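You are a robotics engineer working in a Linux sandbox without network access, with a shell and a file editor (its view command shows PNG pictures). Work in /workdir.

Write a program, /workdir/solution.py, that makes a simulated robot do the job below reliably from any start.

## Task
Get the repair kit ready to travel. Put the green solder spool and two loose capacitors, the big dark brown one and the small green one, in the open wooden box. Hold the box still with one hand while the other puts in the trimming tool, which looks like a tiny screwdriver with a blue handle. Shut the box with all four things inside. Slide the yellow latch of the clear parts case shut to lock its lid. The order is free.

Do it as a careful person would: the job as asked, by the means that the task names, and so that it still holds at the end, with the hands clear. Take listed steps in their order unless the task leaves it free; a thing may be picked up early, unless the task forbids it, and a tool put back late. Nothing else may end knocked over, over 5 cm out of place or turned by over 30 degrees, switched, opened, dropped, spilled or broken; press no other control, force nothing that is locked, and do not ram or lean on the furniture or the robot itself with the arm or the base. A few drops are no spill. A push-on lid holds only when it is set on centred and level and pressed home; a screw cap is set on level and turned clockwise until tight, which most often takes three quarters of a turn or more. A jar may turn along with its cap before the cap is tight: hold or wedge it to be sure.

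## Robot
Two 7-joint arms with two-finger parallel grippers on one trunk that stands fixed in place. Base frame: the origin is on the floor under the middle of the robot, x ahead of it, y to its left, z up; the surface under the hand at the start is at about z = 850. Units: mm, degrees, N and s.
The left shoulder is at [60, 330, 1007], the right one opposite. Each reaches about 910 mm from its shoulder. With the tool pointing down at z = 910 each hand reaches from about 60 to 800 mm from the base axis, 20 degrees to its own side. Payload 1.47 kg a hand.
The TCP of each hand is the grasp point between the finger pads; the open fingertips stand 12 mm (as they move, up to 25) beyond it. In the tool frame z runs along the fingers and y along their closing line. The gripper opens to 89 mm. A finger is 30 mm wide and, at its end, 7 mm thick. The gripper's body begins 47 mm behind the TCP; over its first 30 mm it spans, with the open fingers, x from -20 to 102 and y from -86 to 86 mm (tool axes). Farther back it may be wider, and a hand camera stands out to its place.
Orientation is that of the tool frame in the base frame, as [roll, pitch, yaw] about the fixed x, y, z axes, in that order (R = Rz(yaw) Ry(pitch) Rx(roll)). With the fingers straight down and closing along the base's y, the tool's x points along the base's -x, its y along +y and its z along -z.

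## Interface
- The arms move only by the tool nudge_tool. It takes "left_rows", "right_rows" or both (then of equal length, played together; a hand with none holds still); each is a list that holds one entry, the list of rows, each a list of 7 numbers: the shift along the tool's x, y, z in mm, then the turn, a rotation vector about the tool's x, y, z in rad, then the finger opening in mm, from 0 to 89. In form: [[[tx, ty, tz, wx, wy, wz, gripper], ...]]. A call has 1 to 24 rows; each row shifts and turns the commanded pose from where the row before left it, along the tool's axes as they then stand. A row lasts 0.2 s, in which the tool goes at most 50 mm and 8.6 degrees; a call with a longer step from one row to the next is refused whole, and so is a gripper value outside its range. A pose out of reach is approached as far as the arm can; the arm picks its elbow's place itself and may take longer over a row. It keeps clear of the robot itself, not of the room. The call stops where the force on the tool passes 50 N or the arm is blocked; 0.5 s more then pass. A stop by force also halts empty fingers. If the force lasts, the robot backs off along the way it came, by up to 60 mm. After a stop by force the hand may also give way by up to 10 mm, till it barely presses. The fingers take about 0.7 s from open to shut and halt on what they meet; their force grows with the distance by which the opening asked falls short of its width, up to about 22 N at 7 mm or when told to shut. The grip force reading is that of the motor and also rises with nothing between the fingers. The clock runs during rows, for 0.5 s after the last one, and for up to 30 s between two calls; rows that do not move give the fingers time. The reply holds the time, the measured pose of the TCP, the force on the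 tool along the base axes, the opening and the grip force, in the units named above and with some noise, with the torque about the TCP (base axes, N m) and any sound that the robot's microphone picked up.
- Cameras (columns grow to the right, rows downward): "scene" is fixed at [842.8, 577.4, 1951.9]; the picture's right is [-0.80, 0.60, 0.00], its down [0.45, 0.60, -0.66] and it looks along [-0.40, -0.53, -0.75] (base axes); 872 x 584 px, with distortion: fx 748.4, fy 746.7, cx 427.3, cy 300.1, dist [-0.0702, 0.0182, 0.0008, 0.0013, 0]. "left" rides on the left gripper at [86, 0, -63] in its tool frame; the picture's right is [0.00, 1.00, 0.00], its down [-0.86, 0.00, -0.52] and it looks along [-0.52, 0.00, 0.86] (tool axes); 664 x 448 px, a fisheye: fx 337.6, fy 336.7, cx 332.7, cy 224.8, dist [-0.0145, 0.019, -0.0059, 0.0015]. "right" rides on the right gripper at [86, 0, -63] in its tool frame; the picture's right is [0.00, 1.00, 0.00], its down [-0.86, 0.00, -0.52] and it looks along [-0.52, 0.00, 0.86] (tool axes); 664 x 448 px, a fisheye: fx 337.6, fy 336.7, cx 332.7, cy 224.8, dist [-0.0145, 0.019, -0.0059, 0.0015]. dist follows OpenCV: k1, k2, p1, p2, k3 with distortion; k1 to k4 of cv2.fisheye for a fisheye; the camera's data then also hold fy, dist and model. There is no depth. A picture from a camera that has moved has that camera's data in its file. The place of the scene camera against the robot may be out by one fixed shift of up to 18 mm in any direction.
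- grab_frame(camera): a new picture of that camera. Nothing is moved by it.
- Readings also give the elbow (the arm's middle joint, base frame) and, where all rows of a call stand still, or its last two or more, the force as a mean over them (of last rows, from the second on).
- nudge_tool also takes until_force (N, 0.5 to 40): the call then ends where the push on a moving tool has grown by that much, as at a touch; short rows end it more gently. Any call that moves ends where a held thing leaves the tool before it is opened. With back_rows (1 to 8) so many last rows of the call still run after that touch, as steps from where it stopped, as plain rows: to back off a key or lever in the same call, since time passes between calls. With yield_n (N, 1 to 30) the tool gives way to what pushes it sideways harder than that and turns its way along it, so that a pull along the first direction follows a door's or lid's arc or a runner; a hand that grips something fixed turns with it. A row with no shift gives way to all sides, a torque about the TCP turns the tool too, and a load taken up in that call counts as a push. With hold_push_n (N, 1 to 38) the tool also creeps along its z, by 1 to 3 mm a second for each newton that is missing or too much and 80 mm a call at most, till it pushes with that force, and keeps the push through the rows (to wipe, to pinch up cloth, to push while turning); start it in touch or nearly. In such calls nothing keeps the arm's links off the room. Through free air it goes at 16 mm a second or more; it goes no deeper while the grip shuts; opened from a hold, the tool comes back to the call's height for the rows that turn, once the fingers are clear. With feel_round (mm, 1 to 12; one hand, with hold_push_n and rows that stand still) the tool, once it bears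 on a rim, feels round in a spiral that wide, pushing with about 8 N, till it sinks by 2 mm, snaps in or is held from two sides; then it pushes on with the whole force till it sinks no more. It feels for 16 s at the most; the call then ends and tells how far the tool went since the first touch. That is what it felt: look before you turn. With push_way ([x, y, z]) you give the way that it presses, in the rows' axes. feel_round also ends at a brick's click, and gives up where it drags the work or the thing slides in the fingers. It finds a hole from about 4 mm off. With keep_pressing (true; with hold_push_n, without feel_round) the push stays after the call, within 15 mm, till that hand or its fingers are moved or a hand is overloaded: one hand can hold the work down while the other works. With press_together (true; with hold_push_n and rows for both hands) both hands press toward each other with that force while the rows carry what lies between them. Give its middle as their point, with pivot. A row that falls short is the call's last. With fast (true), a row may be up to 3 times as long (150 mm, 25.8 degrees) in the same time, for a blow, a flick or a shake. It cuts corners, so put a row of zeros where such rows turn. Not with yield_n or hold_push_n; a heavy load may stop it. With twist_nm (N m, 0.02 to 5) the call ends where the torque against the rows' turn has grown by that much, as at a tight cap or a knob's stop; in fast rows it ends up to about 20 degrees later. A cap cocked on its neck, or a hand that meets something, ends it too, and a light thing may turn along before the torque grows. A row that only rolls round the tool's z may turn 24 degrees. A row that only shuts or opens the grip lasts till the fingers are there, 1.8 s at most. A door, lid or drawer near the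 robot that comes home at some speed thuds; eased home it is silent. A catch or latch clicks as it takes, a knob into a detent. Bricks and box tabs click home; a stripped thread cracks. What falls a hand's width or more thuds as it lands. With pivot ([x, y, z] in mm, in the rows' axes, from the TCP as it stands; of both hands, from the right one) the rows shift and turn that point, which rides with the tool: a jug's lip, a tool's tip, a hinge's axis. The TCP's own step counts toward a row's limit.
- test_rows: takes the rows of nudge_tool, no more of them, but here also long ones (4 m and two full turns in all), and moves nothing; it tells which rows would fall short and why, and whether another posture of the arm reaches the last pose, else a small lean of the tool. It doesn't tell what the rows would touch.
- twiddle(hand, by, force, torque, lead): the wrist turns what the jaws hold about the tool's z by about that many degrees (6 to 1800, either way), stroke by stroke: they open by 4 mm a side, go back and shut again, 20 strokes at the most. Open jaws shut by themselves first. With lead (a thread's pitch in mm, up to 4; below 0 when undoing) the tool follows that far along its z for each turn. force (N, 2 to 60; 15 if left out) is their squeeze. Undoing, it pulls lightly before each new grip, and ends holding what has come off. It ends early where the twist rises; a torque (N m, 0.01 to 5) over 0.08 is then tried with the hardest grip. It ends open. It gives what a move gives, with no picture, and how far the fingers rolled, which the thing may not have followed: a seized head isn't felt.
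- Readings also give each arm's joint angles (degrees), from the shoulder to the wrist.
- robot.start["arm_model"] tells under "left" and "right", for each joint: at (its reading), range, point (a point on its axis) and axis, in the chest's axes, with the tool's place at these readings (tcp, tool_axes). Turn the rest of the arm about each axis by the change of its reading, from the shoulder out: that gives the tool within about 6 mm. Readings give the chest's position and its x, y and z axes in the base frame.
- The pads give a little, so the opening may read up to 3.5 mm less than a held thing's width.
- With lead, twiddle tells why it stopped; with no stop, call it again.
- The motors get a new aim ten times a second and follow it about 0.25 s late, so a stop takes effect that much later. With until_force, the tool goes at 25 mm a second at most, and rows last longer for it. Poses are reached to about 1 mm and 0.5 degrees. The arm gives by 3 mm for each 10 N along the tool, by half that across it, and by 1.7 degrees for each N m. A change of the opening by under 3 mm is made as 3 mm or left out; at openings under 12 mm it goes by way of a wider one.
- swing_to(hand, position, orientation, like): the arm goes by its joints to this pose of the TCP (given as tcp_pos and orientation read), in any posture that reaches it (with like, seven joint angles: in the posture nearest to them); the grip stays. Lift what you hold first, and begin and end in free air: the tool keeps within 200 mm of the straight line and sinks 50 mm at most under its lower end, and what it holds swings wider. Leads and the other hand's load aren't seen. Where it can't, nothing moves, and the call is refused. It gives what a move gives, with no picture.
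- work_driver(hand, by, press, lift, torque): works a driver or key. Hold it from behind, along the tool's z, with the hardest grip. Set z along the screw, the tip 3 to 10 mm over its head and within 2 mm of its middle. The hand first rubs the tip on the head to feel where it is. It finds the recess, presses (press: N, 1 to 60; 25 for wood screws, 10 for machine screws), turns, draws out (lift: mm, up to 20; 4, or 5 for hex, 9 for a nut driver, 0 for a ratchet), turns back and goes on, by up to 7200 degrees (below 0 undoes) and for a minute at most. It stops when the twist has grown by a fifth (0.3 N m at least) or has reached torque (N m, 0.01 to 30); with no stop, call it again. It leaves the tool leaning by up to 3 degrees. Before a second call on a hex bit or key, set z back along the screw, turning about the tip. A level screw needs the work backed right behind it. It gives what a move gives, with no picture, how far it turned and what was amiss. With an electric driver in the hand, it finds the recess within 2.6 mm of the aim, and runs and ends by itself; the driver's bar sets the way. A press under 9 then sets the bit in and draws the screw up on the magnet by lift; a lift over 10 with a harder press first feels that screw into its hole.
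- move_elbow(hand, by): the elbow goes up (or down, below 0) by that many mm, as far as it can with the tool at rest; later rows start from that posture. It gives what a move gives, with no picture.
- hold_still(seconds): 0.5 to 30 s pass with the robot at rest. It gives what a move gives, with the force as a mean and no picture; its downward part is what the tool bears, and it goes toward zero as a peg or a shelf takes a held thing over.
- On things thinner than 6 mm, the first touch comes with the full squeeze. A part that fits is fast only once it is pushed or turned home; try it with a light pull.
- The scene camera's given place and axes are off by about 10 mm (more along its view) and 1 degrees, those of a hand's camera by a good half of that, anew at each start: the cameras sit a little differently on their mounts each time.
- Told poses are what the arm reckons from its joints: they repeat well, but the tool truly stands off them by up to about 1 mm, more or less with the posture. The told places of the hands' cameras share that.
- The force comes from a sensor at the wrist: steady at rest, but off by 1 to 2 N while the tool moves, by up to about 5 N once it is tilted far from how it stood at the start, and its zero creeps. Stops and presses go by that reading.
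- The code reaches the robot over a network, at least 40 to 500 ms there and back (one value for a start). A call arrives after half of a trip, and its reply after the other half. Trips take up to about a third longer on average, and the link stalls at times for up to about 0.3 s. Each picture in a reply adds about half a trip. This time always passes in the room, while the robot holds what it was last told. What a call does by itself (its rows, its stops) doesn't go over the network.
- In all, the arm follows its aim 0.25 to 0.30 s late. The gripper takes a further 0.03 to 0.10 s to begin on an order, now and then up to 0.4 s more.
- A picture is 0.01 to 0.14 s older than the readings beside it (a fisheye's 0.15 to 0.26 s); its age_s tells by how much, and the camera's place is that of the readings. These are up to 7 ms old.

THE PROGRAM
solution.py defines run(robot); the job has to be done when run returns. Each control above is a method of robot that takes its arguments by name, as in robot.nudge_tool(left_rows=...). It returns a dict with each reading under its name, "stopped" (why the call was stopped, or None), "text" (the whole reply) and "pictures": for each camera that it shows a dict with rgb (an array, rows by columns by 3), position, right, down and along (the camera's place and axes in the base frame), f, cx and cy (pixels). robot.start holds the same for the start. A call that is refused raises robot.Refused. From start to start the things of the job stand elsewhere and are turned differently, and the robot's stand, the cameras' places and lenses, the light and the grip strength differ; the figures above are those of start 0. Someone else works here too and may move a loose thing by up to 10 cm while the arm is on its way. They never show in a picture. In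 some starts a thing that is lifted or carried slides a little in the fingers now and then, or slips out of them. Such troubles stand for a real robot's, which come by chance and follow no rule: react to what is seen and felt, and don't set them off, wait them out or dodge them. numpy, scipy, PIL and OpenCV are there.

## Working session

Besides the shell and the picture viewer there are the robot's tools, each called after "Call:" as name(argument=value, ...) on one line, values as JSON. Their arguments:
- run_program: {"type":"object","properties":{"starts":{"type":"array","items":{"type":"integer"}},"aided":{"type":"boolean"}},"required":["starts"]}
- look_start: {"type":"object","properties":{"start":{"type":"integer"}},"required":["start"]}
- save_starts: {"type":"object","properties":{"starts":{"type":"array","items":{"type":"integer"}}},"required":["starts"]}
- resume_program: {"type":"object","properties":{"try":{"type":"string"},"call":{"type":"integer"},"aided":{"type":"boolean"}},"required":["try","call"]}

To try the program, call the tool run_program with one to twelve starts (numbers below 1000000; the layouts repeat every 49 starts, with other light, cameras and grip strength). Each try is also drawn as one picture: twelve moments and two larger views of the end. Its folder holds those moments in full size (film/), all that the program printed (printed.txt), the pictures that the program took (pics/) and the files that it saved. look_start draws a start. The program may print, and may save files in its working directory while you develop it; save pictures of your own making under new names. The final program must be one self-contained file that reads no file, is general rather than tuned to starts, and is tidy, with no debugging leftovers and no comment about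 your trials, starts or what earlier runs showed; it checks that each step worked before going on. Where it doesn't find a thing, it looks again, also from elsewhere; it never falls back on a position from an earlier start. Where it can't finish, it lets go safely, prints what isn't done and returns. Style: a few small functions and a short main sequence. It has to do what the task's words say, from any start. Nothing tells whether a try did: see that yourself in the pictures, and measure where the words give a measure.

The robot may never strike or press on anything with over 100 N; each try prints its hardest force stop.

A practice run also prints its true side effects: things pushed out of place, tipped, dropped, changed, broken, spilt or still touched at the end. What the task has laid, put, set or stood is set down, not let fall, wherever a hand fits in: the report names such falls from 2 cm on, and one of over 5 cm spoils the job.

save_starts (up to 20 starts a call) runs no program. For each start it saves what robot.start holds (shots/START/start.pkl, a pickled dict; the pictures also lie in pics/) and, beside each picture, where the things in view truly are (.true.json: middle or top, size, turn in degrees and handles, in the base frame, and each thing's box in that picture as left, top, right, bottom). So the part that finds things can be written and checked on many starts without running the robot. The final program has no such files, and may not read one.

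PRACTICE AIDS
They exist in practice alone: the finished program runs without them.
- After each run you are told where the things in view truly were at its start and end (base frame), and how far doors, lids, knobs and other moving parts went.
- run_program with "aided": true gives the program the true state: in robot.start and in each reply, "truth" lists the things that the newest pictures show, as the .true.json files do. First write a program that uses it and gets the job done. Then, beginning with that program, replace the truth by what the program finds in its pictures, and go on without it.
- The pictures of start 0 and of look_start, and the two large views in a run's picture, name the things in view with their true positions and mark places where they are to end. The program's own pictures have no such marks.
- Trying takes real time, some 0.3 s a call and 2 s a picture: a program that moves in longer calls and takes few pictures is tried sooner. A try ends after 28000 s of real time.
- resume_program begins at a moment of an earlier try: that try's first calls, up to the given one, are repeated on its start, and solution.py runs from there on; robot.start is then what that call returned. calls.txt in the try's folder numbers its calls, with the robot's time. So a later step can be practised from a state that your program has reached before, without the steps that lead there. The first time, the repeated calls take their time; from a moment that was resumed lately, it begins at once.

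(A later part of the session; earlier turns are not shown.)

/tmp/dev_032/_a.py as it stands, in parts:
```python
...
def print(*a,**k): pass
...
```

Call:
run_program(starts=[135,136,137,138,139,140,141,142,143,144,145,146])

```text
start 135: the program ran to its end; ended at 316 s after 147 calls; force stops 0; side effects: none; picture: runs/043_start135/film.png
truly, at the start (base frame, mm): solder spool middle [283.0, 27.0, 861.0], turned -58.0 degrees; wooden box top [389.0, 158.0, 860.0], turned 159.0 degrees; 4700 microfarad radial capacitor middle [303.0, -265.0, 859.0], turned -170.0 degrees; wooden box middle [389.0, 158.0, 873.0], turned 159.0 degrees; 470 microfarad 50 volt radial capacitor middle [293.0, -333.0, 856.0], turned 28.0 degrees; trimming tool middle [452.0, -178.0, 854.0], turned 103.0 degrees; wooden box lid middle [449.0, 135.0, 942.0], turned to 105.0 degrees (shut 0.0, open 105.0); case latch middle [674.0, -249.0, 907.0], slid to 0.0 (shut 12.0, open 0.0); empty label core middle [400.0, -360.0, 863.0], turned -90.0 degrees; 1000 microfarad axial capacitor middle [528.0, -15.0, 862.0], turned 22.0 degrees; 1000 microfarad axial capacitor middle [525.0, -48.0, 857.0], turned -27.0 degrees; 1000 microfarad axial capacitor middle [539.0, -28.0, 857.0], turned -160.0 degrees; 1000 microfarad axial capacitor middle [560.0, 3.0, 858.0], turned 33.0 degrees; 1000 microfarad axial capacitor middle [571.0, -11.0, 857.0], turned 30.0 degrees; 1000 microfarad axial capacitor middle [561.0, -38.0, 857.0], turned 44.0 degrees; 1000 microfarad axial capacitor middle [592.0, 26.0, 860.0], turned 29.0 degrees
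truly, at the end (base frame, mm): solder spool middle [405.0, 168.0, 871.0], turned 156.0 degrees; wooden box top [390.0, 157.0, 860.0], turned 159.0 degrees; 4700 microfarad radial capacitor middle [394.0, 120.0, 869.0], turned -22.0 degrees; wooden box middle [390.0, 157.0, 873.0], turned 159.0 degrees; 470 microfarad 50 volt radial capacitor middle [385.0, 200.0, 866.0], turned 159.0 degrees; trimming tool middle [372.0, 141.0, 864.0], turned 72.0 degrees; wooden box lid middle [390.0, 158.0, 900.0], turned to -0.0 degrees (shut 0.0, open 105.0); case latch middle [690.0, -252.0, 907.0], slid to 12.5 (shut 12.0, open 0.0)
truly, parts that move: wooden box lid turns from 0 (shut) to 105 (open) degrees: 105 at the start, -0 to 105 on the way, -0 at the end; case latch slides from 12 (shut) to 0 (open) mm: 0 at the start, 0 to 12.5 on the way, 12.5 at the end; tester switch slides from 0 (shut) to 14 (open) mm: 0 at the start, 0 to 0 on the way, 0 at the end; parts case lid turns from 0 (shut) to 180 (open) degrees: -0 at the start, -0 to -0 on the way, -0 at the end
The repair kit is ready to travel.

start 136: the program ran to its end; ended at 307 s after 148 calls; force stops 0; side effects: none; picture: runs/043_start136/film.png
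truly, at the start (base frame, mm): solder spool middle [377.0, 109.0, 861.0], turned 95.0 degrees; wooden box top [445.0, 348.0, 860.0], turned -135.0 degrees; 4700 microfarad radial capacitor middle [304.0, 117.0, 859.0], turned 159.0 degrees; wooden box middle [445.0, 348.0, 873.0], turned -135.0 degrees; 470 microfarad 50 volt radial capacitor middle [225.0, -25.0, 856.0], turned 45.0 degrees; trimming tool middle [342.0, -106.0, 854.0], turned 180.0 degrees; wooden box lid middle [490.0, 393.0, 942.0], turned to 105.0 degrees (shut 0.0, open 105.0); case latch middle [624.0, -199.0, 907.0], slid to 0.0 (shut 12.0, open 0.0); 1000 microfarad axial capacitor middle [475.0, 2.0, 857.0], turned -27.0 degrees; 1000 microfarad axial capacitor middle [478.0, 35.0, 862.0], turned 22.0 degrees; 1000 microfarad axial capacitor middle [489.0, 22.0, 857.0], turned -160.0 degrees; 1000 microfarad axial capacitor middle [498.0, -14.0, 858.0], turned -14.0 degrees; 1000 microfarad axial capacitor middle [500.0, -34.0, 857.0], turned -14.0 degrees; 1000 microfarad axial capacitor middle [511.0, 12.0, 857.0], turned 44.0 degrees; 1000 microfarad axial capacitor middle [510.0, 53.0, 858.0], turned 33.0 degrees; 1000 microfarad axial capacitor middle [521.0, 39.0, 857.0], turned 30.0 degrees
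truly, at the end (base frame, mm): solder spool middle [443.0, 370.0, 871.0], turned -5.0 degrees; wooden box top [447.0, 349.0, 860.0], turned -135.0 degrees; 4700 microfarad radial capacitor middle [483.0, 336.0, 869.0], turned 47.0 degrees; wooden box middle [447.0, 349.0, 873.0], turned -135.0 degrees; 470 microfarad 50 volt radial capacitor middle [403.0, 376.0, 866.0], turned 18.0 degrees; trimming tool middle [454.0, 325.0, 864.0], turned 134.0 degrees; wooden box lid middle [446.0, 349.0, 900.0], turned to -0.0 degrees (shut 0.0, open 105.0); case latch middle [639.0, -201.0, 907.0], slid to 12.5 (shut 12.0, open 0.0)
truly, parts that move: wooden box lid turns from 0 (shut) to 105 (open) degrees: 105 at the start, -0 to 105 on the way, -0 at the end; case latch slides from 12 (shut) to 0 (open) mm: 0 at the start, 0 to 12.5 on the way, 12.5 at the end; tester switch slides from 0 (shut) to 14 (open) mm: 0 at the start, 0 to 0 on the way, 0 at the end; tester start key slides from 0 (shut) to 2 (open) mm: -0 at the start, -0 to -0 on the way, -0 at the end; tester dial turns from 0 (shut) to 120 (open) degrees: 0 at the start, 0 to 0 on the way, 0 at the end; tester cover turns from 0 (shut) to 100 (open) degrees: -0 at the start, -0 to -0 on the way, -0 at the end; parts scale tare button slides from 0 (shut) to 2 (open) mm: -0 at the start, -0 to -0 on the way, -0 at the end; parts case lid turns from 0 (shut) to 180 (open) degrees: -0 at the start, -0 to -0 on the way, -0 at the end
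The repair kit is ready to travel.

start 137: the program ran to its end; ended at 377 s after 179 calls; force stops 0; side effects: none; picture: runs/043_start137/film.png
truly, at the start (base frame, mm): solder spool middle [179.0, -45.0, 861.0], turned -87.0 degrees; wooden box top [356.0, 163.0, 860.0], turned 172.0 degrees; 4700 microfarad radial capacitor middle [342.0, -163.0, 859.0], turned -10.0 degrees; wooden box middle [356.0, 163.0, 873.0], turned 172.0 degrees; 470 microfarad 50 volt radial capacitor middle [326.0, -44.0, 856.0], turned -127.0 degrees; trimming tool middle [373.0, -220.0, 854.0], turned 139.0 degrees; wooden box lid middle [419.0, 154.0, 942.0], turned to 105.0 degrees (shut 0.0, open 105.0); case latch middle [574.0, -249.0, 907.0], slid to 0.0 (shut 12.0, open 0.0); 1000 microfarad axial capacitor middle [473.0, -119.0, 857.0], turned -26.0 degrees; 1000 microfarad axial capacitor middle [450.0, -84.0, 857.0], turned -14.0 degrees; film capacitor middle [486.0, -194.0, 854.0], turned -136.0 degrees; 1000 microfarad axial capacitor middle [476.0, -104.0, 860.0], turned 157.0 degrees; 1000 microfarad axial capacitor middle [448.0, -64.0, 858.0], turned -14.0 degrees; 1000 microfarad axial capacitor middle [425.0, -48.0, 857.0], turned -27.0 degrees; 1000 microfarad axial capacitor middle [492.0, -135.0, 860.0], turned 46.0 degrees; 1000 microfarad axial capacitor middle [474.0, -75.0, 857.0], turned -25.0 degrees
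truly, at the end (base frame, mm): solder spool middle [372.0, 178.0, 871.0], turned 157.0 degrees; wooden box top [358.0, 163.0, 860.0], turned 172.0 degrees; 4700 microfarad radial capacitor middle [361.0, 128.0, 875.0], turned 173.0 degrees; wooden box middle [358.0, 163.0, 873.0], turned 172.0 degrees; 470 microfarad 50 volt radial capacitor middle [343.0, 202.0, 866.0], turned 172.0 degrees; trimming tool middle [345.0, 142.0, 864.0], turned 85.0 degrees; wooden box lid middle [358.0, 163.0, 900.0], turned to -0.0 degrees (shut 0.0, open 105.0); case latch middle [589.0, -252.0, 907.0], slid to 12.5 (shut 12.0, open 0.0); tester cover middle [464.0, 622.0, 920.0], turned to -0.0 degrees (shut 0.0, open 100.0)
truly, parts that move: wooden box lid turns from 0 (shut) to 105 (open) degrees: 105 at the start, -0 to 105 on the way, -0 at the end; case latch slides from 12 (shut) to 0 (open) mm: 0 at the start, 0 to 12.5 on the way, 12.5 at the end; parts scale tare button slides from 0 (shut) to 2 (open) mm: -0 at the start, -0 to -0 on the way, -0 at the end; tester cover turns from 0 (shut) to 100 (open) degrees: -0 at the start, -0 to -0 on the way, -0 at the end; tester switch slides from 0 (shut) to 14 (open) mm: 0 at the start, 0 to 0 on the way, 0 at the end; parts case lid turns from 0 (shut) to 180 (open) degrees: -0 at the start, -0 to -0 on the way, -0 at the end
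pack: the fingers missed the spool
The repair kit is ready to travel.

start 138: the program ran to its end; ended at 303 s after 148 calls; force stops 0; side effects: none; picture: runs/043_start138/film.png
truly, at the start (base frame, mm): solder spool middle [447.0, -119.0, 861.0], turned 149.0 degrees; wooden box top [413.0, 205.0, 860.0], turned -169.0 degrees; 4700 microfarad radial capacitor middle [306.0, 34.0, 859.0], turned -147.0 degrees; wooden box middle [413.0, 205.0, 873.0], turned -169.0 degrees; 470 microfarad 50 volt radial capacitor middle [299.0, -264.0, 856.0], turned 143.0 degrees; trimming tool middle [247.0, -212.0, 854.0], turned -1.0 degrees; wooden box lid middle [476.0, 217.0, 942.0], turned to 105.0 degrees (shut 0.0, open 105.0); case latch middle [624.0, -199.0, 907.0], slid to 0.0 (shut 12.0, open 0.0); empty label core middle [350.0, -310.0, 863.0], turned -90.0 degrees; film capacitor middle [536.0, -144.0, 854.0], turned -136.0 degrees; 680 microfarad radial capacitor middle [501.0, -290.0, 856.0], turned -95.0 degrees; 1000 microfarad axial capacitor middle [523.0, -69.0, 857.0], turned -26.0 degrees; 680 microfarad radial capacitor middle [517.0, -282.0, 856.0], turned -82.0 degrees; film capacitor middle [543.0, -177.0, 854.0], turned -3.0 degrees; 1000 microfarad axial capacitor middle [500.0, -34.0, 857.0], turned -14.0 degrees; 1000 microfarad axial capacitor middle [542.0, -85.0, 860.0], turned 46.0 degrees
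truly, at the end (base frame, mm): solder spool middle [425.0, 227.0, 871.0], turned 26.0 degrees; wooden box top [415.0, 205.0, 860.0], turned -170.0 degrees; 4700 microfarad radial capacitor middle [438.0, 176.0, 869.0], turned 11.0 degrees; wooden box middle [415.0, 205.0, 873.0], turned -170.0 degrees; 470 microfarad 50 volt radial capacitor middle [391.0, 239.0, 866.0], turned 12.0 degrees; trimming tool middle [404.0, 181.0, 864.0], turned 104.0 degrees; wooden box lid middle [414.0, 205.0, 900.0], turned to -0.0 degrees (shut 0.0, open 105.0); case latch middle [638.0, -202.0, 907.0], slid to 12.5 (shut 12.0, open 0.0)
truly, parts that move: wooden box lid turns from 0 (shut) to 105 (open) degrees: 105 at the start, -0 to 105 on the way, -0 at the end; case latch slides from 12 (shut) to 0 (open) mm: 0 at the start, 0 to 12.5 on the way, 12.5 at the end; parts case lid turns from 0 (shut) to 180 (open) degrees: -0 at the start, -0 to -0 on the way, -0 at the end
The repair kit is ready to travel.

start 139: the program ran to its end; ended at 309 s after 149 calls; force stops 0; side effects: none; picture: runs/043_start139/film.png
truly, at the start (base frame, mm): solder spool middle [228.0, -137.0, 861.0], turned -96.0 degrees; wooden box top [359.0, 213.0, 860.0], turned -122.0 degrees; 4700 microfarad radial capacitor middle [416.0, -54.0, 859.0], turned 47.0 degrees; wooden box middle [359.0, 213.0, 873.0], turned -122.0 degrees; 470 microfarad 50 volt radial capacitor middle [405.0, -308.0, 856.0], turned -79.0 degrees; trimming tool middle [388.0, -144.0, 854.0], turned 143.0 degrees; wooden box lid middle [393.0, 267.0, 942.0], turned to 105.0 degrees (shut 0.0, open 105.0); case latch middle [624.0, -249.0, 907.0], slid to 0.0 (shut 12.0, open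 0.0); 1000 microfarad axial capacitor middle [478.0, -15.0, 862.0], turned 22.0 degrees; 1000 microfarad axial capacitor middle [510.0, 3.0, 858.0], turned 33.0 degrees; 1000 microfarad axial capacitor middle [489.0, -28.0, 857.0], turned -160.0 degrees; 1000 microfarad axial capacitor middle [542.0, 26.0, 860.0], turned 29.0 degrees; 1000 microfarad axial capacitor middle [521.0, -11.0, 857.0], turned 30.0 degrees; empty label core middle [350.0, -360.0, 863.0], turned -90.0 degrees; 1000 microfarad axial capacitor middle [475.0, -48.0, 857.0], turned -27.0 degrees; 1000 microfarad axial capacitor middle [545.0, 0.0, 858.0], turned -20.0 degrees
truly, at the end (base frame, mm): solder spool middle [382.0, 213.0, 871.0], turned -144.0 degrees; wooden box top [359.0, 214.0, 860.0], turned -122.0 degrees; 4700 microfarad radial capacitor middle [338.0, 246.0, 869.0], turned 57.0 degrees; wooden box middle [359.0, 214.0, 873.0], turned -122.0 degrees; 470 microfarad 50 volt radial capacitor middle [381.0, 176.0, 866.0], turned -133.0 degrees; trimming tool middle [335.0, 214.0, 864.0], turned -35.0 degrees; wooden box lid middle [359.0, 214.0, 900.0], turned to -0.0 degrees (shut 0.0, open 105.0); case latch middle [640.0, -252.0, 907.0], slid to 12.5 (shut 12.0, open 0.0)
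truly, parts that move: wooden box lid turns from 0 (shut) to 105 (open) degrees: 105 at the start, -0 to 105 on the way, -0 at the end; case latch slides from 12 (shut) to 0 (open) mm: 0 at the start, 0 to 12.5 on the way, 12.5 at the end; tester switch slides from 0 (shut) to 14 (open) mm: 0 at the start, 0 to 0 on the way, 0 at the end; tester start key slides from 0 (shut) to 2 (open) mm: -0 at the start, -0 to -0 on the way, -0 at the end; tester dial turns from 0 (shut) to 120 (open) degrees: 0 at the start, 0 to 0 on the way, 0 at the end; tester cover turns from 0 (shut) to 100 (open) degrees: -0 at the start, -0 to -0 on the way, -0 at the end; parts case lid turns from 0 (shut) to 180 (open) degrees: -0 at the start, -0 to -0 on the way, -0 at the end
The repair kit is ready to travel.

start 140: the program ran to its end; ended at 293 s after 150 calls; force stops 0; side effects: none; picture: runs/043_start140/film.png
truly, at the start (base frame, mm): solder spool middle [205.0, -71.0, 861.0], turned -165.0 degrees; wooden box top [354.0, 88.0, 860.0], turned -90.0 degrees; 4700 microfarad radial capacitor middle [200.0, -209.0, 859.0], turned -48.0 degrees; wooden box middle [354.0, 88.0, 873.0], turned -90.0 degrees; 470 microfarad 50 volt radial capacitor middle [280.0, -73.0, 856.0], turned 103.0 degrees; trimming tool middle [364.0, -271.0, 854.0], turned -137.0 degrees; wooden box lid middle [354.0, 152.0, 942.0], turned to 105.0 degrees (shut 0.0, open 105.0); case latch middle [574.0, -249.0, 907.0], slid to 0.0 (shut 12.0, open 0.0); empty label core middle [300.0, -360.0, 863.0], turned -90.0 degrees; 680 microfarad radial capacitor middle [451.0, -340.0, 856.0], turned -95.0 degrees; 680 microfarad radial capacitor middle [467.0, -332.0,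 856.0], turned -82.0 degrees; film capacitor middle [486.0, -194.0, 854.0], turned -136.0 degrees; film capacitor middle [493.0, -227.0, 854.0], turned -3.0 degrees; 1000 microfarad axial capacitor middle [473.0, -119.0, 857.0], turned -26.0 degrees; 680 microfarad radial capacitor middle [461.0, -347.0, 858.0], turned 98.0 degrees; 680 microfarad radial capacitor middle [478.0, -329.0, 856.0], turned -134.0 degrees
truly, at the end (base frame, mm): solder spool middle [336.0, 101.0, 871.0], turned 168.0 degrees; wooden box top [354.0, 88.0, 860.0], turned -90.0 degrees; 4700 microfarad radial capacitor middle [387.0, 94.0, 869.0], turned -90.0 degrees; wooden box middle [354.0, 88.0, 873.0], turned -90.0 degrees; 470 microfarad 50 volt radial capacitor middle [320.0, 73.0, 866.0], turned 116.0 degrees; trimming tool middle [376.0, 71.0, 864.0], turned -176.0 degrees; wooden box lid middle [354.0, 87.0, 900.0], turned to -0.0 degrees (shut 0.0, open 105.0); case latch middle [588.0, -251.0, 907.0], slid to 12.5 (shut 12.0, open 0.0); parts scale tare button middle [439.0, 745.0, 869.0], slid to -0.0 (shut 0.0, open 2.0); tester cover middle [464.0, 622.0, 920.0], turned to -0.0 degrees (shut 0.0, open 100.0)
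truly, parts that move: wooden box lid turns from 0 (shut) to 105 (open) degrees: 105 at the start, -0 to 105 on the way, -0 at the end; case latch slides from 12 (shut) to 0 (open) mm: 0 at the start, 0 to 12.5 on the way, 12.5 at the end; parts scale tare button slides from 0 (shut) to 2 (open) mm: -0 at the start, -0 to -0 on the way, -0 at the end; tester cover turns from 0 (shut) to 100 (open) degrees: -0 at the start, -0 to -0 on the way, -0 at the end; tester switch slides from 0 (shut) to 14 (open) mm: 0 at the start, 0 to 0 on the way, 0 at the end; parts case lid turns from 0 (shut) to 180 (open) degrees: -0 at the start, -0 to -0 on the way, -0 at the end
The repair kit is ready to travel.

start 141: the program ran to its end; ended at 397 s after 166 calls; force stops 0; side effects: none; picture: runs/043_start141/film.png
truly, at the start (base frame, mm): solder spool middle [435.0, 27.0, 861.0], turned -73.0 degrees; wooden box top [415.0, 378.0, 860.0], turned -134.0 degrees; 4700 microfarad radial capacitor middle [456.0, -184.0, 859.0], turned -60.0 degrees; wooden box middle [415.0, 378.0, 873.0], turned -134.0 degrees; 470 microfarad 50 volt radial capacitor middle [382.0, -205.0, 856.0], turned -137.0 degrees; trimming tool middle [301.0, -331.0, 854.0], turned -24.0 degrees; wooden box lid middle [459.0, 424.0, 942.0], turned to 105.0 degrees (shut 0.0, open 105.0); case latch middle [674.0, -199.0, 907.0], slid to 0.0 (shut 12.0, open 0.0); 1000 microfarad axial capacitor middle [525.0, 2.0, 857.0], turned -27.0 degrees; 1000 microfarad axial capacitor middle [550.0, -34.0, 857.0], turned -14.0 degrees; 1000 microfarad axial capacitor middle [548.0, -14.0, 858.0], turned -14.0 degrees; 1000 microfarad axial capacitor middle [573.0, -69.0,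 857.0], turned -26.0 degrees; 1000 microfarad axial capacitor middle [576.0, -54.0, 860.0], turned 157.0 degrees; 1000 microfarad axial capacitor middle [528.0, 35.0, 862.0], turned 22.0 degrees; 1000 microfarad axial capacitor middle [539.0, 22.0, 857.0], turned -160.0 degrees; empty label core middle [400.0, -310.0, 863.0], turned -90.0 degrees
truly, at the end (base frame, mm): solder spool middle [441.0, 375.0, 871.0], turned -174.0 degrees; wooden box top [418.0, 377.0, 860.0], turned -134.0 degrees; 4700 microfarad radial capacitor middle [399.0, 406.0, 869.0], turned -132.0 degrees; wooden box middle [418.0, 377.0, 873.0], turned -134.0 degrees; 470 microfarad 50 volt radial capacitor middle [431.0, 338.0, 866.0], turned -134.0 degrees; trimming tool middle [394.0, 383.0, 864.0], turned -48.0 degrees; wooden box lid middle [418.0, 377.0, 900.0], turned to -0.0 degrees (shut 0.0, open 105.0); case latch middle [689.0, -202.0, 907.0], slid to 12.5 (shut 12.0, open 0.0)
truly, parts that move: wooden box lid turns from 0 (shut) to 105 (open) degrees: 105 at the start, -0 to 105 on the way, -0 at the end; case latch slides from 12 (shut) to 0 (open) mm: 0 at the start, 0 to 12.5 on the way, 12.5 at the end; tester switch slides from 0 (shut) to 14 (open) mm: 0 at the start, 0 to 0 on the way, 0 at the end; tester start key slides from 0 (shut) to 2 (open) mm: -0 at the start, -0 to -0 on the way, -0 at the end; tester dial turns from 0 (shut) to 120 (open) degrees: 0 at the start, 0 to 0 on the way, 0 at the end; tester cover turns from 0 (shut) to 100 (open) degrees: -0 at the start, -0 to -0 on the way, -0 at the end; parts scale tare button slides from 0 (shut) to 2 (open) mm: -0 at the start, -0 to -0 on the way, -0 at the end; printer switch slides from 0 (shut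) to 14 (open) mm: 0 at the start, 0 to 0 on the way, 0 at the end
The repair kit is ready to travel.

start 142: the program ran to its end; ended at 401 s after 197 calls; force stops 0; side effects: none; picture: runs/043_start142/film.png
truly, at the start (base frame, mm): solder spool middle [375.0, 11.0, 861.0], turned 28.0 degrees; wooden box top [449.0, 255.0, 860.0], turned -146.0 degrees; 4700 microfarad radial capacitor middle [260.0, 34.0, 859.0], turned 140.0 degrees; wooden box middle [449.0, 255.0, 873.0], turned -146.0 degrees; 470 microfarad 50 volt radial capacitor middle [247.0, -282.0, 856.0], turned 91.0 degrees; trimming tool middle [296.0, -212.0, 854.0], turned 47.0 degrees; wooden box lid middle [502.0, 291.0, 942.0], turned to 105.0 degrees (shut 0.0, open 105.0); case latch middle [624.0, -249.0, 907.0], slid to 0.0 (shut 12.0, open 0.0); 1000 microfarad axial capacitor middle [478.0, -15.0, 862.0], turned 22.0 degrees; 1000 microfarad axial capacitor middle [510.0, 3.0, 858.0], turned 33.0 degrees; 1000 microfarad axial capacitor middle [489.0, -28.0, 857.0], turned -160.0 degrees; 1000 microfarad axial capacitor middle [542.0, 26.0, 860.0], turned 29.0 degrees; 1000 microfarad axial capacitor middle [521.0, -11.0, 857.0], turned 30.0 degrees; 1000 microfarad axial capacitor middle [475.0, -48.0, 857.0], turned -27.0 degrees; 1000 microfarad axial capacitor middle [545.0, 0.0, 858.0], turned -20.0 degrees; 1000 microfarad axial capacitor middle [511.0, -38.0, 857.0], turned 44.0 degrees
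truly, at the end (base frame, mm): solder spool middle [470.0, 209.0, 871.0], turned -57.0 degrees; wooden box top [473.0, 186.0, 860.0], turned -134.0 degrees; 4700 microfarad radial capacitor middle [510.0, 174.0, 872.0], turned 44.0 degrees; wooden box middle [473.0, 186.0, 873.0], turned -134.0 degrees; 470 microfarad 50 volt radial capacitor middle [434.0, 197.0, 866.0], turned -137.0 degrees; trimming tool middle [481.0, 163.0, 864.0], turned 139.0 degrees; wooden box lid middle [472.0, 186.0, 900.0], turned to -0.0 degrees (shut 0.0, open 105.0); case latch middle [639.0, -252.0, 907.0], slid to 12.5 (shut 12.0, open 0.0)
truly, parts that move: wooden box lid turns from 0 (shut) to 105 (open) degrees: 105 at the start, -0 to 105 on the way, -0 at the end; case latch slides from 12 (shut) to 0 (open) mm: 0 at the start, 0 to 12.5 on the way, 12.5 at the end; tester switch slides from 0 (shut) to 14 (open) mm: 0 at the start, 0 to 0 on the way, 0 at the end; tester start key slides from 0 (shut) to 2 (open) mm: -0 at the start, -0 to -0 on the way, -0 at the end; tester dial turns from 0 (shut) to 120 (open) degrees: 0 at the start, 0 to 0 on the way, 0 at the end; parts case lid turns from 0 (shut) to 180 (open) degrees: -0 at the start, -0 to -0 on the way, -0 at the end
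pack: the fingers did not get hold of the box's wall
The repair kit is ready to travel.

start 143: the program ran to its end; ended at 345 s after 151 calls; force stops 0; side effects: none; picture: runs/043_start143/film.png
truly, at the start (base frame, mm): solder spool middle [394.0, -232.0, 861.0], turned -18.0 degrees; wooden box top [403.0, 218.0, 860.0], turned -151.0 degrees; 4700 microfarad radial capacitor middle [335.0, -143.0, 859.0], turned -39.0 degrees; wooden box middle [403.0, 218.0, 873.0], turned -151.0 degrees; 470 microfarad 50 volt radial capacitor middle [394.0, -295.0, 856.0], turned -48.0 degrees; trimming tool middle [267.0, -225.0, 854.0], turned 97.0 degrees; wooden box lid middle [459.0, 249.0, 942.0], turned to 105.0 degrees (shut 0.0, open 105.0); case latch middle [574.0, -299.0, 907.0], slid to 0.0 (shut 12.0, open 0.0); 1000 microfarad axial capacitor middle [460.0, -47.0, 858.0], turned 33.0 degrees; 1000 microfarad axial capacitor middle [492.0, -24.0, 860.0], turned 29.0 degrees; 1000 microfarad axial capacitor middle [428.0, -65.0, 862.0], turned 22.0 degrees; 1000 microfarad axial capacitor middle [450.0, -134.0, 857.0], turned -14.0 degrees; 1000 microfarad axial capacitor middle [425.0, -98.0, 857.0], turned -27.0 degrees; 1000 microfarad axial capacitor middle [473.0, -169.0, 857.0], turned -26.0 degrees; 1000 microfarad axial capacitor middle [448.0, -114.0, 858.0], turned -14.0 degrees; 1000 microfarad axial capacitor middle [471.0, -61.0, 857.0], turned 30.0 degrees
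truly, at the end (base frame, mm): solder spool middle [428.0, 208.0, 871.0], turned -179.0 degrees; wooden box top [405.0, 219.0, 860.0], turned -152.0 degrees; 4700 microfarad radial capacitor middle [395.0, 252.0, 869.0], turned -153.0 degrees; wooden box middle [405.0, 219.0, 873.0], turned -152.0 degrees; 470 microfarad 50 volt radial capacitor middle [405.0, 176.0, 866.0], turned -151.0 degrees; trimming tool middle [384.0, 231.0, 864.0], turned -65.0 degrees; wooden box lid middle [405.0, 219.0, 900.0], turned to -0.0 degrees (shut 0.0, open 105.0); case latch middle [589.0, -302.0, 907.0], slid to 12.5 (shut 12.0, open 0.0); tester cover middle [464.0, 572.0, 920.0], turned to -0.0 degrees (shut 0.0, open 100.0)
truly, parts that move: wooden box lid turns from 0 (shut) to 105 (open) degrees: 105 at the start, -0 to 105 on the way, -0 at the end; case latch slides from 12 (shut) to 0 (open) mm: 0 at the start, 0 to 12.5 on the way, 12.5 at the end; parts scale tare button slides from 0 (shut) to 2 (open) mm: -0 at the start, -0 to -0 on the way, -0 at the end; tester cover turns from 0 (shut) to 100 (open) degrees: -0 at the start, -0 to -0 on the way, -0 at the end; tester switch slides from 0 (shut) to 14 (open) mm: 0 at the start, 0 to 0 on the way, 0 at the end; tester start key slides from 0 (shut) to 2 (open) mm: -0 at the start, -0 to -0 on the way, -0 at the end; tester dial turns from 0 (shut) to 120 (open) degrees: 0 at the start, 0 to 0 on the way, 0 at the end; parts case lid turns from 0 (shut) to 180 (open) degrees: -0 at the start, -0 to -0 on the way, -0 at the end
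The repair kit is ready to travel.

start 144: the program ran to its end; ended at 316 s after 146 calls; force stops 0; side effects: none; picture: runs/043_start144/film.png
truly, at the start (base frame, mm): solder spool middle [377.0, -27.0, 861.0], turned 141.0 degrees; wooden box top [358.0, 135.0, 860.0], turned -91.0 degrees; 4700 microfarad radial capacitor middle [241.0, -78.0, 859.0], turned -99.0 degrees; wooden box middle [358.0, 135.0, 873.0], turned -91.0 degrees; 470 microfarad 50 volt radial capacitor middle [229.0, -222.0, 856.0], turned -1.0 degrees; trimming tool middle [366.0, -103.0, 854.0], turned -28.0 degrees; wooden box lid middle [359.0, 199.0, 942.0], turned to 105.0 degrees (shut 0.0, open 105.0); case latch middle [624.0, -299.0, 907.0], slid to 0.0 (shut 12.0, open 0.0); 1000 microfarad axial capacitor middle [475.0, -98.0, 857.0], turned -27.0 degrees; 1000 microfarad axial capacitor middle [500.0, -134.0, 857.0], turned -14.0 degrees; 1000 microfarad axial capacitor middle [498.0, -114.0, 858.0], turned -14.0 degrees; 1000 microfarad axial capacitor middle [523.0, -169.0, 857.0], turned -26.0 degrees; 1000 microfarad axial capacitor middle [478.0, -65.0, 862.0], turned 22.0 degrees; 1000 microfarad axial capacitor middle [526.0, -154.0, 860.0], turned 157.0 degrees; 1000 microfarad axial capacitor middle [489.0, -78.0, 857.0], turned -160.0 degrees; 1000 microfarad axial capacitor middle [524.0, -125.0, 857.0], turned -25.0 degrees
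truly, at the end (base frame, mm): solder spool middle [379.0, 149.0, 871.0], turned 100.0 degrees; wooden box top [358.0, 136.0, 860.0], turned -92.0 degrees; 4700 microfarad radial capacitor middle [325.0, 144.0, 869.0], turned -92.0 degrees; wooden box middle [358.0, 136.0, 873.0], turned -92.0 degrees; 470 microfarad 50 volt radial capacitor middle [397.0, 115.0, 866.0], turned -92.0 degrees; trimming tool middle [338.0, 124.0, 864.0], turned -4.0 degrees; wooden box lid middle [358.0, 136.0, 900.0], turned to -0.0 degrees (shut 0.0, open 105.0); case latch middle [638.0, -302.0, 907.0], slid to 12.5 (shut 12.0, open 0.0)
truly, parts that move: wooden box lid turns from 0 (shut) to 105 (open) degrees: 105 at the start, -0 to 105 on the way, -0 at the end; case latch slides from 12 (shut) to 0 (open) mm: 0 at the start, 0 to 12.5 on the way, 12.5 at the end; tester switch slides from 0 (shut) to 14 (open) mm: 0 at the start, 0 to 0 on the way, 0 at the end; tester start key slides from 0 (shut) to 2 (open) mm: -0 at the start, -0 to -0 on the way, -0 at the end; tester dial turns from 0 (shut) to 120 (open) degrees: 0 at the start, 0 to 0 on the way, 0 at the end; parts case lid turns from 0 (shut) to 180 (open) degrees: -0 at the start, -0 to -0 on the way, -0 at the end
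The repair kit is ready to travel.

start 145: the program ran to its end; ended at 413 s after 167 calls; force stops 0; side effects: none; picture: runs/043_start145/film.png
truly, at the start (base frame, mm): solder spool middle [381.0, -217.0, 861.0], turned -28.0 degrees; wooden box top [304.0, 171.0, 860.0], turned 104.0 degrees; 4700 microfarad radial capacitor middle [333.0, -25.0, 859.0], turned -96.0 degrees; wooden box middle [304.0, 171.0, 873.0], turned 104.0 degrees; 470 microfarad 50 volt radial capacitor middle [230.0, -262.0, 856.0], turned -141.0 degrees; trimming tool middle [260.0, -119.0, 854.0], turned 39.0 degrees; wooden box lid middle [320.0, 109.0, 942.0], turned to 105.0 degrees (shut 0.0, open 105.0); case latch middle [624.0, -199.0, 907.0], slid to 0.0 (shut 12.0, open 0.0); empty label core middle [350.0, -310.0, 863.0], turned -90.0 degrees; 1000 microfarad axial capacitor middle [523.0, -69.0, 857.0], turned -26.0 degrees; 1000 microfarad axial capacitor middle [500.0, -34.0, 857.0], turned -14.0 degrees; film capacitor middle [536.0, -144.0, 854.0], turned -136.0 degrees; 1000 microfarad axial capacitor middle [475.0, 2.0, 857.0], turned -27.0 degrees; 1000 microfarad axial capacitor middle [498.0, -14.0, 858.0], turned -14.0 degrees; 1000 microfarad axial capacitor middle [526.0, -54.0, 860.0], turned 157.0 degrees; 1000 microfarad axial capacitor middle [542.0, -85.0, 860.0], turned 46.0 degrees
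truly, at the end (base frame, mm): solder spool middle [325.0, 161.0, 871.0], turned 55.0 degrees; wooden box top [305.0, 169.0, 860.0], turned 104.0 degrees; 4700 microfarad radial capacitor middle [273.0, 152.0, 869.0], turned 103.0 degrees; wooden box middle [305.0, 169.0, 873.0], turned 104.0 degrees; 470 microfarad 50 volt radial capacitor middle [341.0, 193.0, 866.0], turned -76.0 degrees; trimming tool middle [281.0, 176.0, 864.0], turned 16.0 degrees; wooden box lid middle [305.0, 170.0, 900.0], turned to -0.0 degrees (shut 0.0, open 105.0); case latch middle [639.0, -202.0, 907.0], slid to 12.5 (shut 12.0, open 0.0)
truly, parts that move: wooden box lid turns from 0 (shut) to 105 (open) degrees: 105 at the start, -0 to 105 on the way, -0 at the end; case latch slides from 12 (shut) to 0 (open) mm: 0 at the start, 0 to 12.5 on the way, 12.5 at the end; parts case lid turns from 0 (shut) to 180 (open) degrees: -0 at the start, -0 to -0 on the way, -0 at the end
The repair kit is ready to travel.

start 146: the program ran to its end; ended at 336 s after 162 calls; force stops 0; side effects: none; picture: runs/043_start146/film.png
truly, at the start (base frame, mm): solder spool middle [252.0, -188.0, 861.0], turned -160.0 degrees; wooden box top [290.0, 134.0, 860.0], turned -25.0 degrees; 4700 microfarad radial capacitor middle [263.0, 5.0, 859.0], turned 174.0 degrees; wooden box middle [290.0, 134.0, 873.0], turned -25.0 degrees; 470 microfarad 50 volt radial capacitor middle [365.0, -121.0, 856.0], turned 85.0 degrees; trimming tool middle [274.0, -249.0, 854.0], turned 1.0 degrees; wooden box lid middle [232.0, 160.0, 942.0], turned to 105.0 degrees (shut 0.0, open 105.0); case latch middle [574.0, -249.0, 907.0], slid to 0.0 (shut 12.0, open 0.0);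 empty label core middle [300.0, -360.0, 863.0], turned -90.0 degrees; 680 microfarad radial capacitor middle [451.0, -340.0, 856.0], turned -95.0 degrees; film capacitor middle [486.0, -194.0, 854.0], turned -136.0 degrees; 680 microfarad radial capacitor middle [467.0, -332.0, 856.0], turned -82.0 degrees; film capacitor middle [493.0, -227.0, 854.0], turned -3.0 degrees; 1000 microfarad axial capacitor middle [473.0, -119.0, 857.0], turned -26.0 degrees; 680 microfarad radial capacitor middle [461.0, -347.0, 858.0], turned 98.0 degrees; film capacitor middle [520.0, -244.0, 861.0], turned -109.0 degrees
truly, at the end (base frame, mm): solder spool middle [269.0, 123.0, 871.0], turned 141.0 degrees; wooden box top [288.0, 135.0, 860.0], turned -25.0 degrees; 4700 microfarad radial capacitor middle [289.0, 171.0, 869.0], turned 156.0 degrees; wooden box middle [288.0, 135.0, 873.0], turned -25.0 degrees; 470 microfarad 50 volt radial capacitor middle [291.0, 92.0, 866.0], turned -25.0 degrees; trimming tool middle [310.0, 148.0, 864.0], turned -112.0 degrees; wooden box lid middle [289.0, 134.0, 900.0], turned to -0.0 degrees (shut 0.0, open 105.0); case latch middle [590.0, -252.0, 907.0], slid to 12.5 (shut 12.0, open 0.0); tester cover middle [464.0, 622.0, 920.0], turned to -0.0 degrees (shut 0.0, open 100.0)
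truly, parts that move: wooden box lid turns from 0 (shut) to 105 (open) degrees: 105 at the start, -0 to 105 on the way, -0 at the end; case latch slides from 12 (shut) to 0 (open) mm: 0 at the start, 0 to 12.5 on the way, 12.5 at the end; parts scale tare button slides from 0 (shut) to 2 (open) mm: -0 at the start, -0 to -0 on the way, -0 at the end; tester cover turns from 0 (shut) to 100 (open) degrees: -0 at the start, -0 to -0 on the way, -0 at the end; tester switch slides from 0 (shut) to 14 (open) mm: 0 at the start, 0 to 0 on the way, 0 at the end; tester start key slides from 0 (shut) to 2 (open) mm: -0 at the start, -0 to -0 on the way, -0 at the end; tester dial turns from 0 (shut) to 120 (open) degrees: 0 at the start, 0 to 0 on the way, 0 at the end; parts case lid turns from 0 (shut) to 180 (open) degrees: -0 at the start, -0 to -0 on the way, -0 at the end
The repair kit is ready to travel.
```

```bash
cd /workdir; python3 - <<'E'
import numpy as np
R={135:((390,157,159),(405,168,871),(394,120,869),(385,200,866),(372,141,864)),
136:((447,349,-135),(443,370,871),(483,336,869),(403,376,866),(454,325,864)),
137:((358,163,172),(372,178,871),(361,128,875),(343,202,866),(345,142,864)),
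138:((415,205,-170),(425,227,871),(438,176,869),(391,239,866),(404,181,864)),
139:((359,214,-122),(382,213,871),(338,246,869),(381,176,866),(335,214,864)),
140:((354,88,-90),(336,101,871),(387,94,869),(320,73,866),(376,71,864)),
141:((418,377,-134),(441,375,871),(399,406,869),(431,338,866),(394,383,864)),
142:((473,186,-134),(470,209,871),(510,174,872),(434,197,866),(481,163,864)),
143:((405,219,-152),(428,208,871),(395,252,869),(405,176,866),(384,231,864)),
144:((358,136,-92),(379,149,871),(325,144,869),(397,115,866),(338,124,864)),
145:((305,169,104),(325,161,871),(273,152,869),(341,193,866),(281,176,864)),
146:((288,135,-25),(269,123,871),(289,171,869),(291,92,866),(310,148,864))}
for s,(b,*t) in R.items():
    a=np.radians(b[2]); M=np.array([[np.cos(a),np.sin(a)],[-np.sin(a),np.cos(a)]])
    L=np.array([M@(np.array(p[:2])-b[:2]) for p in t]); print(s,(abs(L)<(38,62)).all(),abs(L).max(0).round(),max(p[2] for p in t))
E
ls runs/043_start142/pics | grep png | tr '\n' ' '; echo; ls runs/043_start137/pics | grep png | tr '\n' ' '; echo; sed -n 44,68p runs/043_start142/calls.txt | tr '\n' ';'
```

```text
135 True [20. 38.] 871
136 True [16. 50.] 871
137 True [20. 37.] 875
138 True [18. 38.] 871
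139 True [21. 39.] 871
140 True [17. 34.] 871
141 True [19. 36.] 871
142 True [19. 36.] 872
143 True [20. 38.] 871
144 True [20. 40.] 871
145 True [15. 41.] 871
146 True [21. 38.] 871
000_left.png 000_right.png 000_scene.png 006_left.png 010_left.png 013_left.png 018_right.png 022_right.png 025_right.png 031_right.png 043_left.png 071_left.png 074_left.png 077_left.png 083_right.png 087_right.png 090_right.png 096_right.png 107_left.png 114_right.png 132_right.png 140_right.png 154_left.png 162_left.png 174_left.png 182_left.png 194_left.png 219_right.png 226_right.png 
000_left.png 000_right.png 000_scene.png 007_left.png 010_left.png 014_left.png 020_right.png 023_right.png 027_right.png 034_right.png 045_left.png 053_right.png 072_left.png 081_left.png 094_left.png 107_left.png 111_left.png 114_left.png 120_right.png 124_right.png 127_right.png 134_left.png 144_left.png 156_left.png 165_left.png 178_left.png 204_right.png 212_right.png 
44 94.9 s swing_to;45 96.2 s nudge_tool;46 97.1 s nudge_tool;47 99.1 s nudge_tool;48 100.6 s nudge_tool;49 101.4 s nudge_tool;50 102.4 s nudge_tool;51 103.5 s nudge_tool;52 105.8 s nudge_tool;53 109.5 s swing_to;54 113.3 s swing_to;55 114.8 s nudge_tool;56 115.9 s hold_still;57 116.0 s grab_frame;58 117.2 s swing_to;59 118.3 s hold_still;60 118.4 s grab_frame;61 119.9 s swing_to;62 121.0 s hold_still;63 121.1 s grab_frame;64 128.0 s swing_to;65 131.8 s swing_to;66 133.4 s nudge_tool;67 134.5 s hold_still;68 134.6 s grab_frame;
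```

View /workdir/runs/043_start142/film.png

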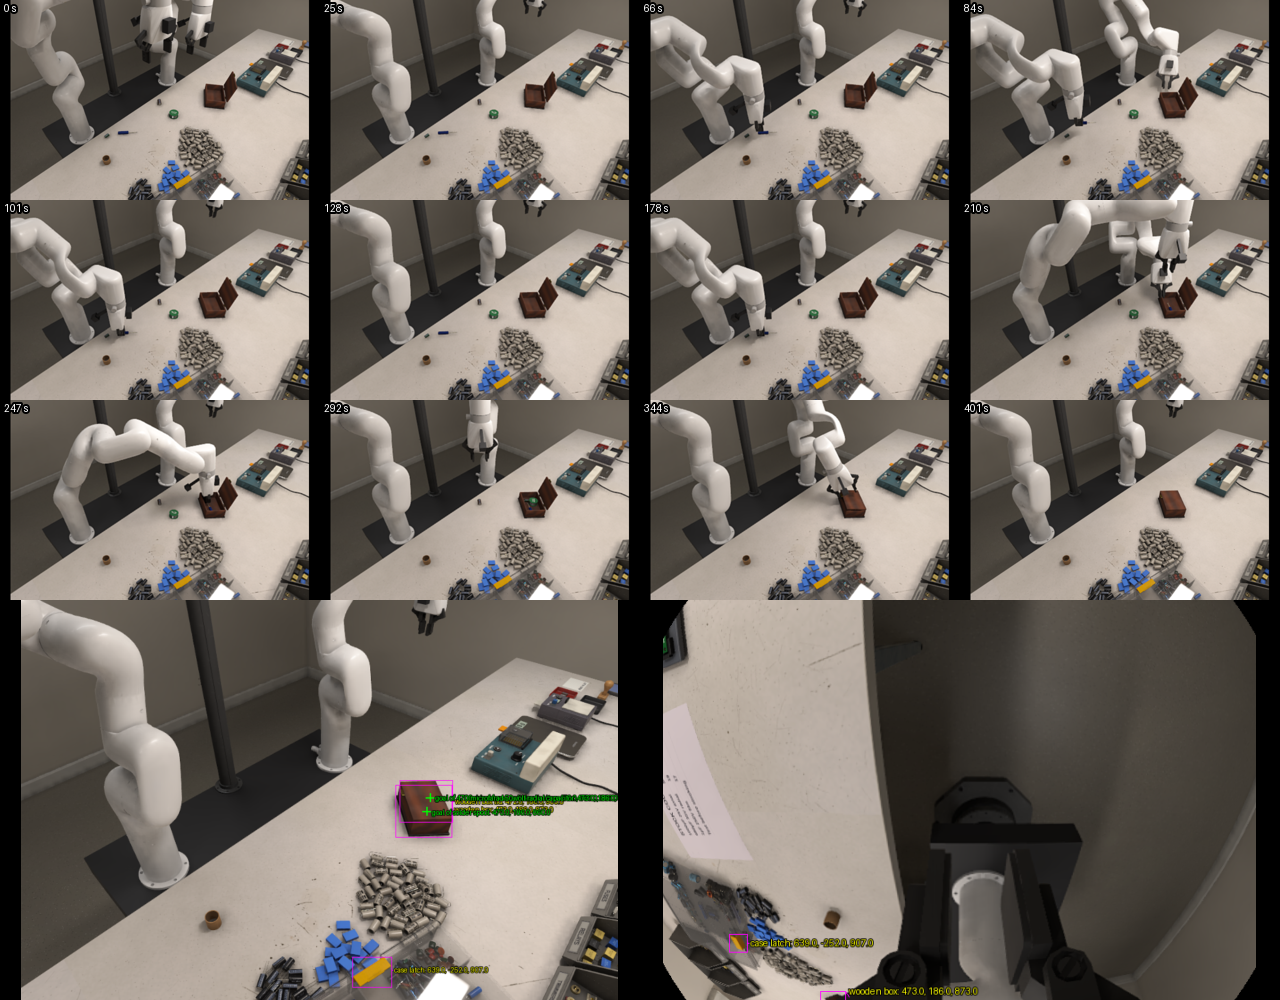

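View /workdir/runs/043_start137/film.png

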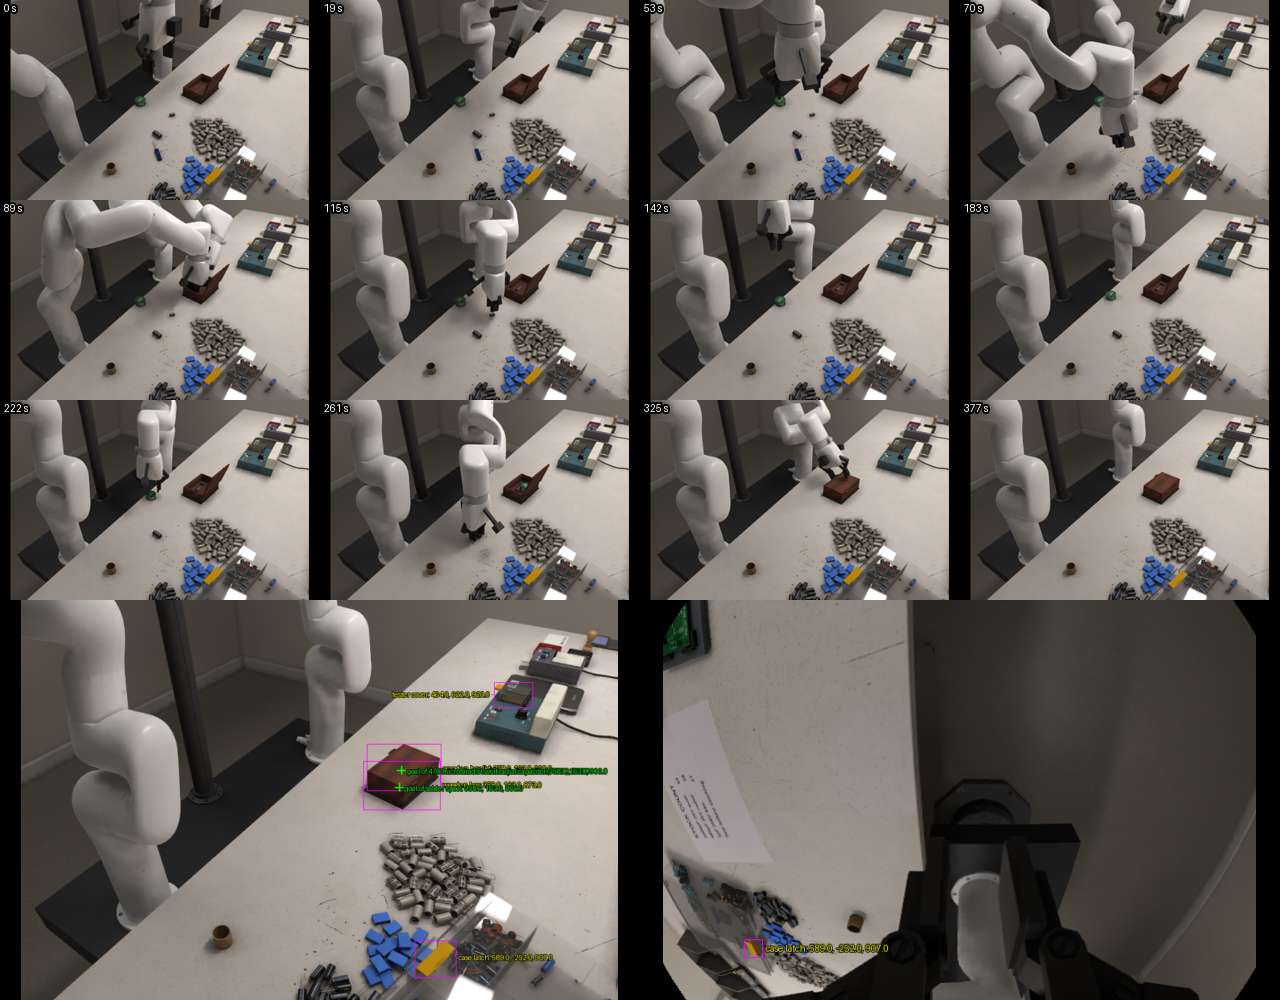

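Call:
run_program(starts=[11,36])

```text
start 11: the simulator could not run this start; take another

start 36: the simulator could not run this start; take another
```

```bash
cd /workdir; md5sum solution.py /tmp/final_043.py; grep -n "open(\|pickle\|truth\|#D" solution.py
```

```text
c0c2d03c7c8ae13ce0df24273657f3c8  solution.py
c0c2d03c7c8ae13ce0df24273657f3c8  /tmp/final_043.py
303:def in_the_open(view, pixels):
309:    return in_the_open(view, np.concatenate(blobs(wood(view), 2000) + [np.zeros((0, 2), int)])[::5])
414:    seen = in_the_open(view, outline)
```

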